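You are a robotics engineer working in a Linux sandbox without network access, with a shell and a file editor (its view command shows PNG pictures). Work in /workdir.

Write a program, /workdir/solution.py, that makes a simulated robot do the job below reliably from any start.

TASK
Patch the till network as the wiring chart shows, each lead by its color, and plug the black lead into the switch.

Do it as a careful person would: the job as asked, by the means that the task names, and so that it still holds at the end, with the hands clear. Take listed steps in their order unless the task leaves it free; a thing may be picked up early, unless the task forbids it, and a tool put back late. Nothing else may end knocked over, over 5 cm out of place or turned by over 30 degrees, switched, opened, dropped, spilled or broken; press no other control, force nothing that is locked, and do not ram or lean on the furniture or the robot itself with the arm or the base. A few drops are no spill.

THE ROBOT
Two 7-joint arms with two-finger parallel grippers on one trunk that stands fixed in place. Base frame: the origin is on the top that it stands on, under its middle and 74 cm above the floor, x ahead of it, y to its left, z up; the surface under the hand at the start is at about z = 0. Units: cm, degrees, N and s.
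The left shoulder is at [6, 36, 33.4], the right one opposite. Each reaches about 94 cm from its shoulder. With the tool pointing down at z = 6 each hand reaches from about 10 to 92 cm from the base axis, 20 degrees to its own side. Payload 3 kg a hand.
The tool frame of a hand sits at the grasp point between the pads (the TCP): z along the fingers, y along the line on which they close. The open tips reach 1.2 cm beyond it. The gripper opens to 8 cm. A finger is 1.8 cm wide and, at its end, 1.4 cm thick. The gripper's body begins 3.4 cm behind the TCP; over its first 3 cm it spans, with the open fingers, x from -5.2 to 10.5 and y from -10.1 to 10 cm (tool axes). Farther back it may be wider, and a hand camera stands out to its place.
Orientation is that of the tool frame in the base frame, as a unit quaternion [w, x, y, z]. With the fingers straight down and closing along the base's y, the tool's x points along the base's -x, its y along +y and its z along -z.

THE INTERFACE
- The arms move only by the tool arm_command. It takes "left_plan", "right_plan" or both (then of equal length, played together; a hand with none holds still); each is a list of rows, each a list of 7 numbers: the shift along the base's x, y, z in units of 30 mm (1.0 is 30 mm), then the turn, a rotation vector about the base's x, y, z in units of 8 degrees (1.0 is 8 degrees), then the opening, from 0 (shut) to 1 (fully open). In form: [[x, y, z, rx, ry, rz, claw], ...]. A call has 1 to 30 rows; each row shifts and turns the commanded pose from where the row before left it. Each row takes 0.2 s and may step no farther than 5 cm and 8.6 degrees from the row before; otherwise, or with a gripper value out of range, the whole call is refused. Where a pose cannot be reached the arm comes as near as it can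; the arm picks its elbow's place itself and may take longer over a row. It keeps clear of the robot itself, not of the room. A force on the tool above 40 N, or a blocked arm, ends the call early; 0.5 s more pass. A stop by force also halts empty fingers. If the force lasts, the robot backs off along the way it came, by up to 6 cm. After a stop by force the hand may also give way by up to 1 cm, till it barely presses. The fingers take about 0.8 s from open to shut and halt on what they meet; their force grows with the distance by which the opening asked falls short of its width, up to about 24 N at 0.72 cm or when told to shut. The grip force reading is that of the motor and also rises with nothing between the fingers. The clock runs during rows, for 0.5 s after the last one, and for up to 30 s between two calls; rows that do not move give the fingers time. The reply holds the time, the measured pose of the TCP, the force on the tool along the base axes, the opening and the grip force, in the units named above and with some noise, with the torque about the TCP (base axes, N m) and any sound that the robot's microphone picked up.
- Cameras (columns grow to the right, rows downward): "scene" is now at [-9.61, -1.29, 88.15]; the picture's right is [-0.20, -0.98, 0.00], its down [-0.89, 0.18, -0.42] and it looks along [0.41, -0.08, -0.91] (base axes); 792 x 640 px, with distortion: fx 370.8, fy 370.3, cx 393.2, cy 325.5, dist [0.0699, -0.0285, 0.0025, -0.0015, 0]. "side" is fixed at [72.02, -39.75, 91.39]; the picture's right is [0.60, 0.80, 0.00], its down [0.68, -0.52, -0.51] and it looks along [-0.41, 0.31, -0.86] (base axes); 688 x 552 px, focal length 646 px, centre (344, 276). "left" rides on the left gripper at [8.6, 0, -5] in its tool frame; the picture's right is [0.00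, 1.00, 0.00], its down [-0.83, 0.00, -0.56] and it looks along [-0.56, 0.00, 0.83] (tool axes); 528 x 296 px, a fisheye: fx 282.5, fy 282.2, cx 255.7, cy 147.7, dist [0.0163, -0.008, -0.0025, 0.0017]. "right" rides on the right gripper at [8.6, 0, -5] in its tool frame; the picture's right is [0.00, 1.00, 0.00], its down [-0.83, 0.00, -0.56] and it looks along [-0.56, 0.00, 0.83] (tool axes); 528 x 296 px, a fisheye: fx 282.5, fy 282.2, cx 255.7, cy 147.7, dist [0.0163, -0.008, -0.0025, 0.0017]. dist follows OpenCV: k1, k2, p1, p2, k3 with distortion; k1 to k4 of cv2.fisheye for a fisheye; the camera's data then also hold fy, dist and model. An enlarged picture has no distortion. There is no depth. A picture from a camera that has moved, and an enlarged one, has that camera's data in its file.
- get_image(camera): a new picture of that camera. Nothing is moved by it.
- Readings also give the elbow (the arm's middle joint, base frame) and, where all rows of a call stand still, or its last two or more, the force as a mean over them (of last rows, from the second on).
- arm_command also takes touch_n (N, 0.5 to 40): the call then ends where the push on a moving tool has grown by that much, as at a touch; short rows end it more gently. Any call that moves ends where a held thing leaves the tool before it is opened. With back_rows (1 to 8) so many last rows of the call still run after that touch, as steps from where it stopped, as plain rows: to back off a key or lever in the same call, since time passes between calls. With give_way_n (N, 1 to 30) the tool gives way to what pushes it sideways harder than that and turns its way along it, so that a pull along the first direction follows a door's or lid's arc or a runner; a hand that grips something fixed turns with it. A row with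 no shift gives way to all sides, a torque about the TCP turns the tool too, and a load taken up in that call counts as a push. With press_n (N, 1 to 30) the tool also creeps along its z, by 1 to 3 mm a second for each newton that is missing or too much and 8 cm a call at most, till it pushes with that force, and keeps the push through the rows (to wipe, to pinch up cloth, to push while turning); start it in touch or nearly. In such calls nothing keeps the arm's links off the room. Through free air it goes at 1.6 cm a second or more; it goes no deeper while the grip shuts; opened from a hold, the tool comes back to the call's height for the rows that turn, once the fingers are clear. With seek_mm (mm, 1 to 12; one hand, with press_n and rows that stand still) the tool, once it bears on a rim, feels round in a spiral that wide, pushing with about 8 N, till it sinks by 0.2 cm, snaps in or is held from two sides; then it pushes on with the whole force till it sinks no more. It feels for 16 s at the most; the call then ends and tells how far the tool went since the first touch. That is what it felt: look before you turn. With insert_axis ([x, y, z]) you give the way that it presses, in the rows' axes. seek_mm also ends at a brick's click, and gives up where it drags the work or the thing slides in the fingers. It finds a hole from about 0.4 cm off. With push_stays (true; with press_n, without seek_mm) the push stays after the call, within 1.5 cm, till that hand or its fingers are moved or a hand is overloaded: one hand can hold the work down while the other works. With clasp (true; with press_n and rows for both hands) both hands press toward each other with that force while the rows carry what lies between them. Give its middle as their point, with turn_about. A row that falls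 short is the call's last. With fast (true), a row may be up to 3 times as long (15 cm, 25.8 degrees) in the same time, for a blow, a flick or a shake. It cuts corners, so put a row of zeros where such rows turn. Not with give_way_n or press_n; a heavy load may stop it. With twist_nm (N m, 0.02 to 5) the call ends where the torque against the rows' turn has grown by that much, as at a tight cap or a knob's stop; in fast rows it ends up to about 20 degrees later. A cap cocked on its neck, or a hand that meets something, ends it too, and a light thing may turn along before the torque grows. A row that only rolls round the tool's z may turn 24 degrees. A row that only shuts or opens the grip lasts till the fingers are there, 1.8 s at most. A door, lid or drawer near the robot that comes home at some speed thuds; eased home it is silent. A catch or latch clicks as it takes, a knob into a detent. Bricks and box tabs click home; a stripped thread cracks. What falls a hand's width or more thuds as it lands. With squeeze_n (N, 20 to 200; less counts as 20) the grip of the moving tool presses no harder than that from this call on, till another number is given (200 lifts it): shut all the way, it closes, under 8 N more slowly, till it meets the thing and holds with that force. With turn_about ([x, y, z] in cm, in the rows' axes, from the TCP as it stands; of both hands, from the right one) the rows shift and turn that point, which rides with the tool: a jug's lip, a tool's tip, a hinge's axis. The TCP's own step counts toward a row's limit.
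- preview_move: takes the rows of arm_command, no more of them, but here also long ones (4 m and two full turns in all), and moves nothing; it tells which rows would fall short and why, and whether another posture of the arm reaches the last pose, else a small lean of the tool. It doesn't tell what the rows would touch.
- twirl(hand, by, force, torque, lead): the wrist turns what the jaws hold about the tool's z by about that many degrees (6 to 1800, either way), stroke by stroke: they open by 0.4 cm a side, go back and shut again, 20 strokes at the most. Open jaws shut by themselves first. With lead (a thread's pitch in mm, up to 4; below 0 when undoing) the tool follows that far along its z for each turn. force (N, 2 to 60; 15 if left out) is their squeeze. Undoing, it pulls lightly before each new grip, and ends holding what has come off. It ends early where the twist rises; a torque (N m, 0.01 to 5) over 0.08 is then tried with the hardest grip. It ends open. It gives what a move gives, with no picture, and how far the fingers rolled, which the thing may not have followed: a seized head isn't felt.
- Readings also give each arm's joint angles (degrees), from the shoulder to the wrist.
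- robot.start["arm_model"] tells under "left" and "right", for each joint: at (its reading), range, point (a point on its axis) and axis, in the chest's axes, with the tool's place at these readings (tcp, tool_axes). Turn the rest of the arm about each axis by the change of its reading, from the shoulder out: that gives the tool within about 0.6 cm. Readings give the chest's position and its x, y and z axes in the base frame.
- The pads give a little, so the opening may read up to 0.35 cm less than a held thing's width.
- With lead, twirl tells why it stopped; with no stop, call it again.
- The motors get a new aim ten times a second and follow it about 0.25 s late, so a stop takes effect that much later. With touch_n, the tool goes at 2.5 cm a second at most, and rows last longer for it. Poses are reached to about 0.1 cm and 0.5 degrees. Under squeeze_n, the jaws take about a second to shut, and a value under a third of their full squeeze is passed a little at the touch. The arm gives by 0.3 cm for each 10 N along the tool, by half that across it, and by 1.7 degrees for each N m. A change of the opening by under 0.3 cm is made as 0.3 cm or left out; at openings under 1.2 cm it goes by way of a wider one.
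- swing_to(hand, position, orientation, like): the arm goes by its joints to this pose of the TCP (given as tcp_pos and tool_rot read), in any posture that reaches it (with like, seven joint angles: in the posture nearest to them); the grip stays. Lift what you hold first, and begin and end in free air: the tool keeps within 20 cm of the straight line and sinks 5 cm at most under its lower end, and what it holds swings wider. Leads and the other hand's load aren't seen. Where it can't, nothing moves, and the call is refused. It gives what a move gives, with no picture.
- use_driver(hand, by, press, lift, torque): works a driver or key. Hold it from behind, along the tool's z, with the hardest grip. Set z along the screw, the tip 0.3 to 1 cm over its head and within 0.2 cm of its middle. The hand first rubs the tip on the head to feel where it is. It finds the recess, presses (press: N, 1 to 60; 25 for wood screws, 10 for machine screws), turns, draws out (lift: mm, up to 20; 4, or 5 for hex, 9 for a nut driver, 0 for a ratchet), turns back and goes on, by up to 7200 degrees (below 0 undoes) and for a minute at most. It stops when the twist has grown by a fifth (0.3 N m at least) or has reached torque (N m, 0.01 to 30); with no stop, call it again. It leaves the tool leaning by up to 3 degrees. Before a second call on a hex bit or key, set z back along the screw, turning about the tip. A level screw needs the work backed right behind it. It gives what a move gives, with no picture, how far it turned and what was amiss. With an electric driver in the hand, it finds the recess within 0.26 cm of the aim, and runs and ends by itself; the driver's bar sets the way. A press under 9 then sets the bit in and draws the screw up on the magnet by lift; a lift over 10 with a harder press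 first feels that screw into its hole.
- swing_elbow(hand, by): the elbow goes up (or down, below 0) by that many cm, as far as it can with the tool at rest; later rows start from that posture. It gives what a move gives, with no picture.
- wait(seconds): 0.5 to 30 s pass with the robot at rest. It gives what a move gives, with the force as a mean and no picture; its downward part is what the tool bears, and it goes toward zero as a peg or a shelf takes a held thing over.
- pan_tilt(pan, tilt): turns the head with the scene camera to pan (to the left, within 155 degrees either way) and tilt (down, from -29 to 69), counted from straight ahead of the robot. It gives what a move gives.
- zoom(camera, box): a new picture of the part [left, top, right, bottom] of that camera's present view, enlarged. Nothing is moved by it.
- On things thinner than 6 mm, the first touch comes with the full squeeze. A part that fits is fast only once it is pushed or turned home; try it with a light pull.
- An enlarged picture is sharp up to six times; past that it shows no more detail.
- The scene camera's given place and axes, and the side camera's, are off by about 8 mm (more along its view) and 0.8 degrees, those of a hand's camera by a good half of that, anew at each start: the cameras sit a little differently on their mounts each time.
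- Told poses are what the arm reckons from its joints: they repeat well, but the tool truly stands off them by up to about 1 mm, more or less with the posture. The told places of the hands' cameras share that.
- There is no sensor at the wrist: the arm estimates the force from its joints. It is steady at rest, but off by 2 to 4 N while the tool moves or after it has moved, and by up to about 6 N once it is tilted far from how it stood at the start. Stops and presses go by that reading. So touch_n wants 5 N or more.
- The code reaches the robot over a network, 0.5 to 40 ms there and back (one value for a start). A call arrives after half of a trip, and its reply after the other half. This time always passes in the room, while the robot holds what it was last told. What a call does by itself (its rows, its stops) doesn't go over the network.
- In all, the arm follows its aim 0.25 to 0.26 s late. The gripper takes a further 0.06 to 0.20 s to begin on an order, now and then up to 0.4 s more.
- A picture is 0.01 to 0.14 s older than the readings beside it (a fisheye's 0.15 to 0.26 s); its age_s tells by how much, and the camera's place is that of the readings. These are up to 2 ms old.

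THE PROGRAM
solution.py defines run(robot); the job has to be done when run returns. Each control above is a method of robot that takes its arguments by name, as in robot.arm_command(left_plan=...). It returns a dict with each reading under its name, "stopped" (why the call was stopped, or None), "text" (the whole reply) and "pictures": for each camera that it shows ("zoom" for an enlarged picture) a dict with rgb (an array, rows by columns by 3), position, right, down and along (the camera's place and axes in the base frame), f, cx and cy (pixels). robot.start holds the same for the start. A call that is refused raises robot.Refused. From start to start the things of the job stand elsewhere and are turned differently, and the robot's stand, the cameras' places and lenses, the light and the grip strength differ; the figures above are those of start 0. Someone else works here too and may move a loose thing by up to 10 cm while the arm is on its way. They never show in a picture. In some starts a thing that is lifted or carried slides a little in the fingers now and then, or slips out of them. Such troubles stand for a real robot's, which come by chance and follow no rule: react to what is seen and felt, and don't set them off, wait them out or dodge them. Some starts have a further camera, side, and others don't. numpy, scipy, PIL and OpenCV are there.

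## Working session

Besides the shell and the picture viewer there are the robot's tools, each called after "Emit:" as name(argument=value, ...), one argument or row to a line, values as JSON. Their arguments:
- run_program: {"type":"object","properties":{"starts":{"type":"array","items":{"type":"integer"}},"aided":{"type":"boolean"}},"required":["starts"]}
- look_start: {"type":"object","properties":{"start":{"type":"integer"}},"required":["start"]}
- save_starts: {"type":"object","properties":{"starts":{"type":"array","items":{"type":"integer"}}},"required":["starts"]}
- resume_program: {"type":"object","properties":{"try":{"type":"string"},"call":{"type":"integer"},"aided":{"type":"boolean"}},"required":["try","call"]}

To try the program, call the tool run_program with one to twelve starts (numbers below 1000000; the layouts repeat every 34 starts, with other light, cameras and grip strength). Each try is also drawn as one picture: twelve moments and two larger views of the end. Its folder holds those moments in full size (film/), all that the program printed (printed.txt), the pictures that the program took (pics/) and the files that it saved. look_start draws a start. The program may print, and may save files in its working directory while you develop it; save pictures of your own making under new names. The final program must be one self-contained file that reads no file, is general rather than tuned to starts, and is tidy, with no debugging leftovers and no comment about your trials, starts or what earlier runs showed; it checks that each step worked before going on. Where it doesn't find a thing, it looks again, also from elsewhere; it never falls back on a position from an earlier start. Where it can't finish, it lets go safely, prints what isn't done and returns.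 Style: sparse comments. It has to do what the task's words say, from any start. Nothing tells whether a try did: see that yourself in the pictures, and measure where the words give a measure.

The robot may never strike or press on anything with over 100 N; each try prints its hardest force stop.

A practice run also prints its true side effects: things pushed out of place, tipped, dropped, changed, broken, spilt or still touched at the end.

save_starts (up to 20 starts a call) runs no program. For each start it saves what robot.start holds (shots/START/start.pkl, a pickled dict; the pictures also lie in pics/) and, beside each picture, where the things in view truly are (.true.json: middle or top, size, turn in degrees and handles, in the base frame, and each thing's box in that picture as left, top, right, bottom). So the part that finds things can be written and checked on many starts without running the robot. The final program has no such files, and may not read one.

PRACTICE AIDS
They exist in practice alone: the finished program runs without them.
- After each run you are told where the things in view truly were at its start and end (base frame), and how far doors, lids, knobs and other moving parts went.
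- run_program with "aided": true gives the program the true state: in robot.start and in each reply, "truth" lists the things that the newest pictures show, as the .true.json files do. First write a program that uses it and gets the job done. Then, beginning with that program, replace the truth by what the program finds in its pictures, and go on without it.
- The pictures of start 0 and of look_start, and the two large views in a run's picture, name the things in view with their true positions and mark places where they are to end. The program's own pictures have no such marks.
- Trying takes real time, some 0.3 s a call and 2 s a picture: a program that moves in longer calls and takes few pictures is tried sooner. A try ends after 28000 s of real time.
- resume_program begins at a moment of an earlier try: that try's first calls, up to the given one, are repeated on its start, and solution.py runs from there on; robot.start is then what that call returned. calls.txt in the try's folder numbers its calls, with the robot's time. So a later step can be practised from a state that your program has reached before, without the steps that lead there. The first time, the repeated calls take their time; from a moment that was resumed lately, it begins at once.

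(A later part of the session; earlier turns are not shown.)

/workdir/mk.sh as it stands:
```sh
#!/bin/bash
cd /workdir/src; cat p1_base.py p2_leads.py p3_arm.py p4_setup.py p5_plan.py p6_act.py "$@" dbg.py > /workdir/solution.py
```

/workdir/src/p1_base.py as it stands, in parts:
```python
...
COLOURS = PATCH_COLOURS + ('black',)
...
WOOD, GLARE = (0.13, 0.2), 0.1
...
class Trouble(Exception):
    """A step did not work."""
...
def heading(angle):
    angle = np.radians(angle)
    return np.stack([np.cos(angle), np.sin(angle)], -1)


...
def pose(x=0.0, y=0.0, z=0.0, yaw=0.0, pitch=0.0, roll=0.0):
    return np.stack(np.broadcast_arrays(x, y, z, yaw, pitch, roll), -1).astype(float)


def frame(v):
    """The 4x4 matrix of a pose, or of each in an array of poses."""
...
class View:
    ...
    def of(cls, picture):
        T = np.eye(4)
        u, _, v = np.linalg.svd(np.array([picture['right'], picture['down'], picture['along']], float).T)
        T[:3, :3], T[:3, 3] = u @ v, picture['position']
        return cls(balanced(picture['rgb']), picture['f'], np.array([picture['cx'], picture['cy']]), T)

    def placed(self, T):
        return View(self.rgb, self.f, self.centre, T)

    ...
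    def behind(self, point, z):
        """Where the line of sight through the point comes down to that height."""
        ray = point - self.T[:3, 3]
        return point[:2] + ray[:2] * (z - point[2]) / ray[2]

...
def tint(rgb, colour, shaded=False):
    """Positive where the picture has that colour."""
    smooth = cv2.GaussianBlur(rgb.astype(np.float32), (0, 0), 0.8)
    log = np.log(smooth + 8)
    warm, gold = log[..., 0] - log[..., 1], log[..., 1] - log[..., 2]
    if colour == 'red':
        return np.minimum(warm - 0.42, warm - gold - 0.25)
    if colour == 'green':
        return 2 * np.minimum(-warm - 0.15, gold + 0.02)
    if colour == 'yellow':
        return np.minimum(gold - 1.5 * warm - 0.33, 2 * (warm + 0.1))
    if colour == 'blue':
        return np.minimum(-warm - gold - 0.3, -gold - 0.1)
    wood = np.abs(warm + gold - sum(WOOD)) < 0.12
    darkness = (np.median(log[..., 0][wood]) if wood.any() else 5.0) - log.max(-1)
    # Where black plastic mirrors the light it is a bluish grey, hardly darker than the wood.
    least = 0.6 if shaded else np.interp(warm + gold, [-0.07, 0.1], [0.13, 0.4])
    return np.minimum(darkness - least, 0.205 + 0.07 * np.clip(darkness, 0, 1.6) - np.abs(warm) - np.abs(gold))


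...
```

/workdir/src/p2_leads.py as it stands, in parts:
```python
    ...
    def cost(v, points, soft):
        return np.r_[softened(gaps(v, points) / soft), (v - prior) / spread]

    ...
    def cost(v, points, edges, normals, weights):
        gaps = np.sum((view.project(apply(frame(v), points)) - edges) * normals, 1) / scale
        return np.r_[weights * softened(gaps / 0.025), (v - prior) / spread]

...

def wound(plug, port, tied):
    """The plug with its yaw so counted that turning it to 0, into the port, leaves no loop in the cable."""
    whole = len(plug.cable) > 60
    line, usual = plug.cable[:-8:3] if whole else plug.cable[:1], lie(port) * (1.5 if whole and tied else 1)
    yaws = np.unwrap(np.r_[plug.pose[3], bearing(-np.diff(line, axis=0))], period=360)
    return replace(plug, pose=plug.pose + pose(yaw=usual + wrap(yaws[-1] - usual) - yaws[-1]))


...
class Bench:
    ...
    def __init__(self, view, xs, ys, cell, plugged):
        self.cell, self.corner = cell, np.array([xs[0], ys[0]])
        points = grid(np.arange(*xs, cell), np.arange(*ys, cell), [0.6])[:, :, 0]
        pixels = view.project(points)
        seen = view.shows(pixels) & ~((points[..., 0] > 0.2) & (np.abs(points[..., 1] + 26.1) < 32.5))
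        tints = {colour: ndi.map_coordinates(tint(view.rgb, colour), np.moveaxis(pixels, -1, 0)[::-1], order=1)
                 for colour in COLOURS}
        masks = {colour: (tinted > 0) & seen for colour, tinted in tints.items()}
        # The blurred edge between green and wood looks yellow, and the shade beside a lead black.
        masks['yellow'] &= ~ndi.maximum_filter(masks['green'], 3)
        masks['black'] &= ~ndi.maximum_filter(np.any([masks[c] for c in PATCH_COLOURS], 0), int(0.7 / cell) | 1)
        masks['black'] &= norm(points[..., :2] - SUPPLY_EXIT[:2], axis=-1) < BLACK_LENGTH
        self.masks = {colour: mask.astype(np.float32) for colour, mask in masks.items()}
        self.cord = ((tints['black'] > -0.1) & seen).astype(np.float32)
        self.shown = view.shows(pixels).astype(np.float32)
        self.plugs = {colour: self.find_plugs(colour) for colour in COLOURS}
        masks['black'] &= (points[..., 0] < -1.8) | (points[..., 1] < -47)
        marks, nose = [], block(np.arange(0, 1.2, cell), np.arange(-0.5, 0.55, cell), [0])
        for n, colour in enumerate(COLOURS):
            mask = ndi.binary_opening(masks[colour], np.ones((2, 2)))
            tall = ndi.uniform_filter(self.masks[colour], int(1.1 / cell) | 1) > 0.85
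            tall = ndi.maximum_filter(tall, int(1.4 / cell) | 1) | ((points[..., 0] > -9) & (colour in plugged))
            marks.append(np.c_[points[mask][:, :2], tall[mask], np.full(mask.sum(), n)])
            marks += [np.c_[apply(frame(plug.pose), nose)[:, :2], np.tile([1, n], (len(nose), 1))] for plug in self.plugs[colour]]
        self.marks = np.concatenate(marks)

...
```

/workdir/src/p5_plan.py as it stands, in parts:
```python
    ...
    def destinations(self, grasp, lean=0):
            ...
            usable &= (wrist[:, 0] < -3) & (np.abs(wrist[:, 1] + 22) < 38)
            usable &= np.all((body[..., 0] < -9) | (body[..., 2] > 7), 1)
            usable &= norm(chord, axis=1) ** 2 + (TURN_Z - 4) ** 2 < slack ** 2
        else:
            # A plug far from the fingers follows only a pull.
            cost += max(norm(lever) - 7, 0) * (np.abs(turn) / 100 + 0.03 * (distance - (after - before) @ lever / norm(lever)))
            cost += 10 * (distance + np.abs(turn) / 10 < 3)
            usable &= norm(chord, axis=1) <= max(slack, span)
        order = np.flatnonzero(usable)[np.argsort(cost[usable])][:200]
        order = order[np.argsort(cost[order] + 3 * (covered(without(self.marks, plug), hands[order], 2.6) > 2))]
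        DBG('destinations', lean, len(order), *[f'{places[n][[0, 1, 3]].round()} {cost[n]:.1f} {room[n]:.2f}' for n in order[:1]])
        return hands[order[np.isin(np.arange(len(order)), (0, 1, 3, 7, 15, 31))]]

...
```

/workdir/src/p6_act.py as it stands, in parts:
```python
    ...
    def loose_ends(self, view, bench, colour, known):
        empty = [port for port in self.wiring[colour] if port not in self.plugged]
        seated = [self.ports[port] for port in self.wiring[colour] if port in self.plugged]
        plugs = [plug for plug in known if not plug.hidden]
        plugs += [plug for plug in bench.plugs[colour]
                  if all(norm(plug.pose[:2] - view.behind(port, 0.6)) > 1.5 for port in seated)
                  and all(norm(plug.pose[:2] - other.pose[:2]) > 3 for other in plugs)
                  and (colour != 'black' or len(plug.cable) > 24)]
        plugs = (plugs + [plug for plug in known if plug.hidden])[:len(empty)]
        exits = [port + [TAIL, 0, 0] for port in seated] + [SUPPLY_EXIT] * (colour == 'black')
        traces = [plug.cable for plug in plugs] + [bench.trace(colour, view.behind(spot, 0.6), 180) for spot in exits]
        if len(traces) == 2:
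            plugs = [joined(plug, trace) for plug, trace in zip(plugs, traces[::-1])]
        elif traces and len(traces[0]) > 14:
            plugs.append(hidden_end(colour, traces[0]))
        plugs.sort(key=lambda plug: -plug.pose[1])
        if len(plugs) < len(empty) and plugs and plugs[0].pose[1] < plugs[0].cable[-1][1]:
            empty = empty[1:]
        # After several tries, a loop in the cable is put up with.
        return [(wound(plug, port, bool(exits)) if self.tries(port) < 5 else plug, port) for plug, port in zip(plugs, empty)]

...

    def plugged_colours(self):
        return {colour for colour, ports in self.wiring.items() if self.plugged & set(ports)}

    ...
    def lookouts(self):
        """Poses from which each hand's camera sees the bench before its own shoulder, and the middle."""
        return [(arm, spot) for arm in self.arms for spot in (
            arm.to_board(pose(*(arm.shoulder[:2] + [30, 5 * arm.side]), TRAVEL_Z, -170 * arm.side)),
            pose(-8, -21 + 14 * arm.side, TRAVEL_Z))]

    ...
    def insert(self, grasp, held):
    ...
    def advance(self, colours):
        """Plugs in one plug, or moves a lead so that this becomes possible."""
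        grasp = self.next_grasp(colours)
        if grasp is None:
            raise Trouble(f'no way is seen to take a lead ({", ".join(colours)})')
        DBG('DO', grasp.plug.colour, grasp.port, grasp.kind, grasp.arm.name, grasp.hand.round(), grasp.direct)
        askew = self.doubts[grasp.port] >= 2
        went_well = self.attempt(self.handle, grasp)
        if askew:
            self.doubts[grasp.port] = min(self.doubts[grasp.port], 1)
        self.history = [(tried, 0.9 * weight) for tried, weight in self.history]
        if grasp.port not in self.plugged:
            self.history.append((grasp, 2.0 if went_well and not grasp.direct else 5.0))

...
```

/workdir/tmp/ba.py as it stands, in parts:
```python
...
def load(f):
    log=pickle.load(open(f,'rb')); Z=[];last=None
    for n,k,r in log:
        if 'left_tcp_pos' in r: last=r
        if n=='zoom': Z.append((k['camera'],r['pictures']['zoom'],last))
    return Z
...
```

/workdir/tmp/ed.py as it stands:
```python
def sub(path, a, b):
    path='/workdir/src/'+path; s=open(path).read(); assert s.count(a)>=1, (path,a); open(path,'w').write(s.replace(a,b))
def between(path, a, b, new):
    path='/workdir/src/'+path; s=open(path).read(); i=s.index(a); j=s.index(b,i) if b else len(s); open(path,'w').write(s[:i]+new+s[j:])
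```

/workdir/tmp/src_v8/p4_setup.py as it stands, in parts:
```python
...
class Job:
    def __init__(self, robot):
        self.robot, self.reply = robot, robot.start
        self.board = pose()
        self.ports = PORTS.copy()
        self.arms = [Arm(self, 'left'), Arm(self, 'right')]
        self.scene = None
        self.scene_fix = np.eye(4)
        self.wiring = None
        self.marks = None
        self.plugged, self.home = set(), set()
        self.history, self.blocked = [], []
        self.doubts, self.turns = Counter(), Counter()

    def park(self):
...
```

View /workdir/tmp/a.png

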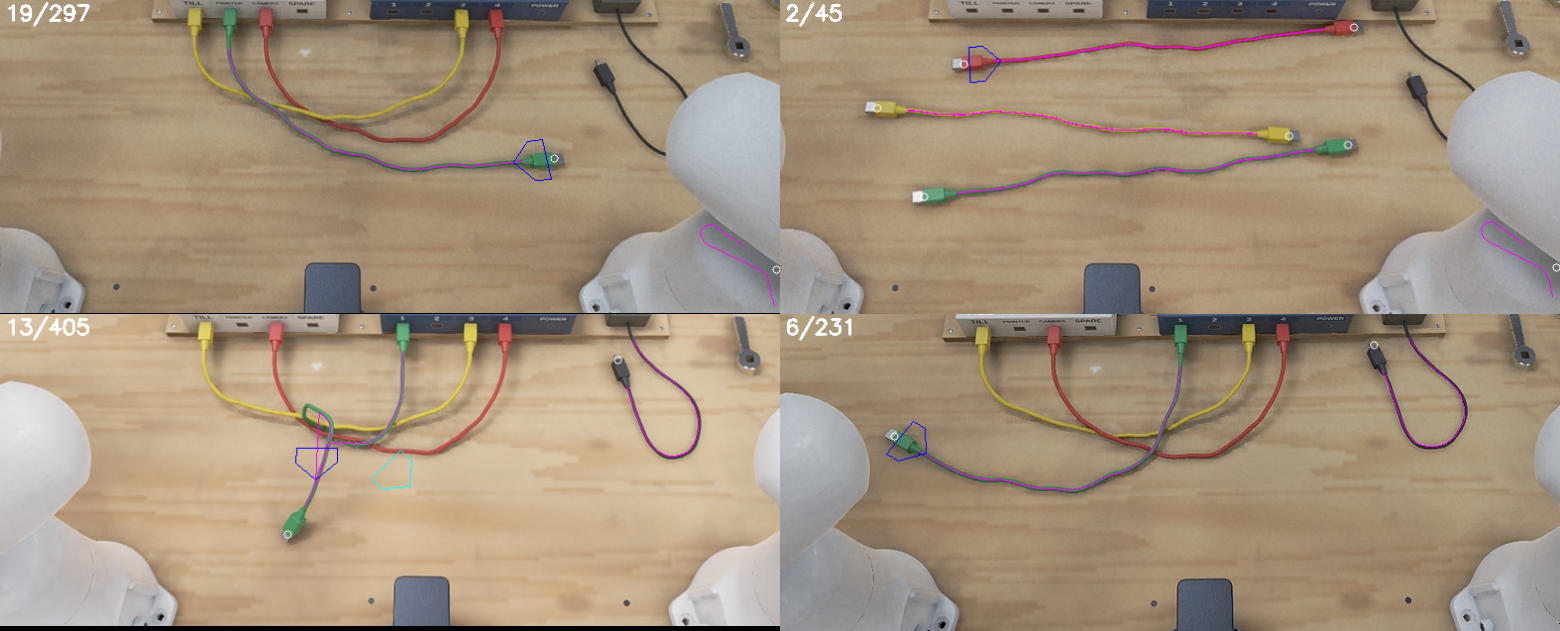

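```bash
cd /workdir; python3 - <<'E'
import sys; sys.path.insert(0,'tmp')
from ed import *
sub('p1_base.py',"""    wood = np.abs(warm + gold - sum(WOOD)) < 0.12
""","""    if colour == 'grey':
        return 0.22 - np.abs(warm) - np.abs(gold)
    wood = np.abs(warm + gold - sum(WOOD)) < 0.12
""")
sub('p2_leads.py',"""                 for colour in COLOURS}
        masks = {colour: (tinted > 0) & seen for colour, tinted in tints.items()}
""","""                 for colour in COLOURS + ('grey',)}
        # Wide grey areas are the robot itself.
        tints['black'][ndi.maximum_filter(ndi.minimum_filter(tints['grey'] > 0, int(3.5 / cell)), int(4.5 / cell))] = -1
        masks = {colour: (tints[colour] > 0) & seen for colour in COLOURS}
""")
sub('p5_plan.py',"""        order = np.flatnonzero(usable)[np.argsort(cost[usable])][:200]
""","""        usable &= cost < 45
        order = np.flatnonzero(usable)[np.argsort(cost[usable])][:200]
""")
sub('p6_act.py',"""        return [(arm, spot) for arm in self.arms for spot in (""","""        aside = pose(*(6 * min(self.searches, 1) * heading(135 * self.searches)))
        return [(arm, spot + aside) for arm in self.arms for spot in (""")
sub('p6_act.py',"""        if grasp is None:
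            raise Trouble(f'no way""","""        if grasp is None:
            self.searches += 1
            raise Trouble(f'no way""")
sub('p4_setup.py',"""        self.doubts, self.turns = Counter(), Counter()
""","""        self.doubts, self.turns, self.searches = Counter(), Counter(), 0
""")
E
./mk.sh
python3 - <<'E'
import sys,pickle; sys.path.insert(0,'/workdir'); import solution as S, numpy as np
L=pickle.load(open('/workdir/runs/034_start41/log.pkl','rb')); out=[]; b=S.pose(22.83,4.7,0,45.08)
for i,(n,k,r) in enumerate(L):
    if n=='zoom' and k['camera']=='scene' and 265<i<1190:
        p=r['pictures']['zoom']; v=S.View.of(p); v=v.placed(S.inv(S.frame(b))@v.T)
        out.append(dict(run='034_start41',call=i,view=(p['rgb'],v.f,v.centre,v.T),colours=['green'],board=b,ports=S.PORTS,wiring={'yellow':[0,6],'green':[1,4],'red':[2,7],'black':[8]},plugged={0,2,4,6,7},home={0,2,4,6,7},doubts={},start={k:v for k,v in L[0][2].items() if k!='pictures'}))
pickle.dump((L[0][2]['pictures'],out),open('/workdir/tmp/lib/034_start41.pkl','wb'))
E
python3 tmp/t_state.py 024_start19/297 034_start41/269 034_start41/308 034_start41/333 034_start41/394 034_start41/602 | grep -v black
```

```text
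== 024_start19 297
    option 5.0 green 4 [-17.96 -42.73 -84.83] plug left [-18.12 -41.     1.51 -84.83  14.     0.  ] 3.0 True
time 1.4
== 034_start41 269
    option 4.7 green 1 [ -1.04 -24.75 358.33] plug right [ -2.7  -24.7    1.43  -1.67   7.     0.  ] 3.0 False
 destinations 0 45 [-29. -54. 238.] 34.9 0.00
time 2.2
== 034_start41 308
    option 6.9 green 1 [-27.54   4.1  141.87] cable left [ -20.12   -1.36    1.26 -222.63    0.      0.  ] 2.0 False
 destinations 0 200 [-15.   0.  67.] 14.9 0.58
time 2.0
== 034_start41 333
    option 4.6 green 1 [ -16.85  -37.74 -182.31] plug right [-15.25 -37.8    1.33  -2.31   0.     0.  ] 3.0 False
 destinations 0 200 [-11. -16. -62.] 18.5 0.27
time 2.0
== 034_start41 394
    option 6.7 green 1 [-17.73 -23.49 350.48] plug left [-19.22 -23.24   1.47  -9.52 -10.     0.  ] 3.0 False
 destinations 0 8 [-17. -12. 230.] 44.4 0.00
time 2.0
== 034_start41 602
    option 1.4 green 1 [-19.64 -36.47 127.75] plug right [-18.66 -37.74   1.33 127.75   0.     0.  ] 3.0 True
time 1.6
```

View /workdir/tmp/a.png

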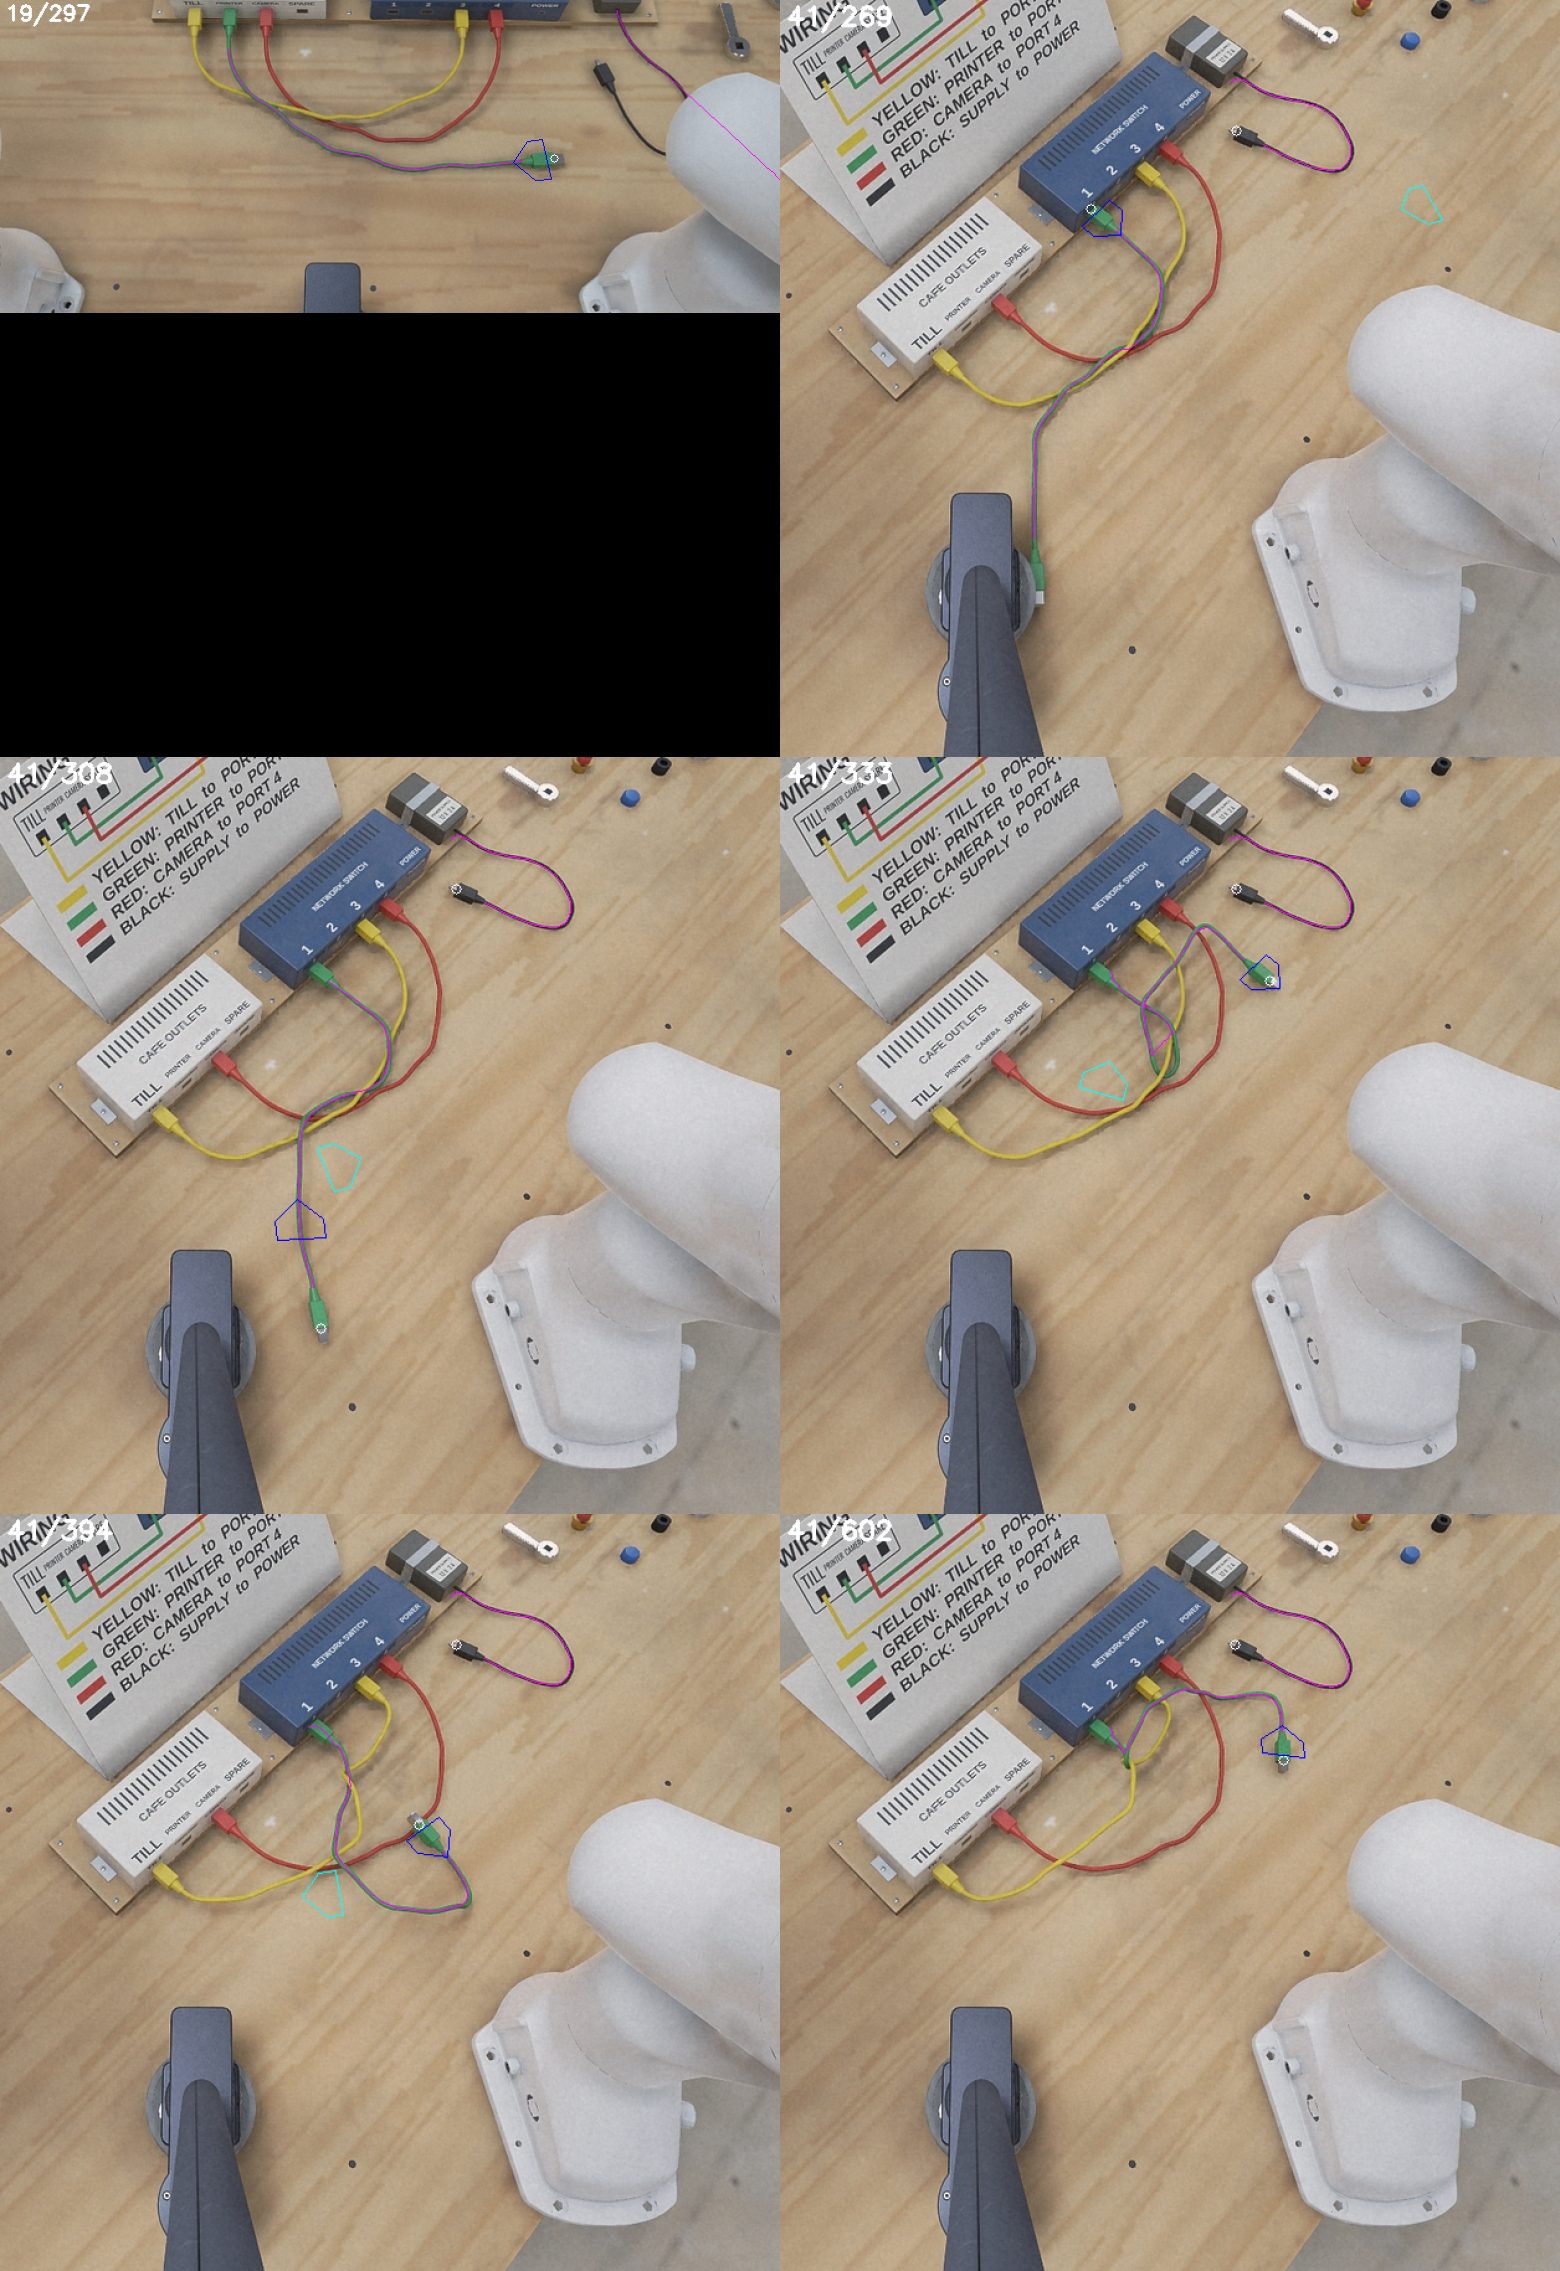

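```bash
cd /workdir; python3 - <<'E'
import sys; sys.path.insert(0,'tmp')
from ed import *
sub('p6_act.py',"if all(norm(plug.pose[:2] - view.behind(port, 0.6)) > 1.5 for port in seated)","if all(norm(plug.pose[:2] - view.behind(port, 0.6)) + abs(plug.pose[3]) / 20 > 3.5 for port in seated)")
between('p6_act.py',"        # After several tries, a loop","    def plugged_colours","""        return [(wound(plug, port, bool(exits), self.tries(port) >= 3), port) for plug, port in zip(plugs, empty)]

    def tries(self, port):
        return sum(tried.port == port for tried, _ in self.history)

""")
between('p2_leads.py','def wound(plug, port, tied):','    line, usual','''def wound(plug, port, tied, keep_loops):
    """The plug with its yaw so counted that turning it to 0, into the port, leaves no loop in the cable."""
    whole = len(plug.cable) > 60 and not keep_loops
''')
E
./mk.sh; python3 tmp/t_state.py 034_start41/269 034_start36/289 | grep -v black; cp -r src tmp/src_v9
```

```text
== 034_start41 269
    option 7.1 green 1 [-24.51   9.28 140.83] cable left [ -17.21    2.16    1.26 -228.17    0.      0.  ] 2.0 False
 destinations 0 200 [-15.   0.  66.] 16.1 0.55
time 2.4
== 034_start36 289
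 pulls [[ -1.37 -48.62   2.96   0.     0.     0.  ]]
time 0.7
```

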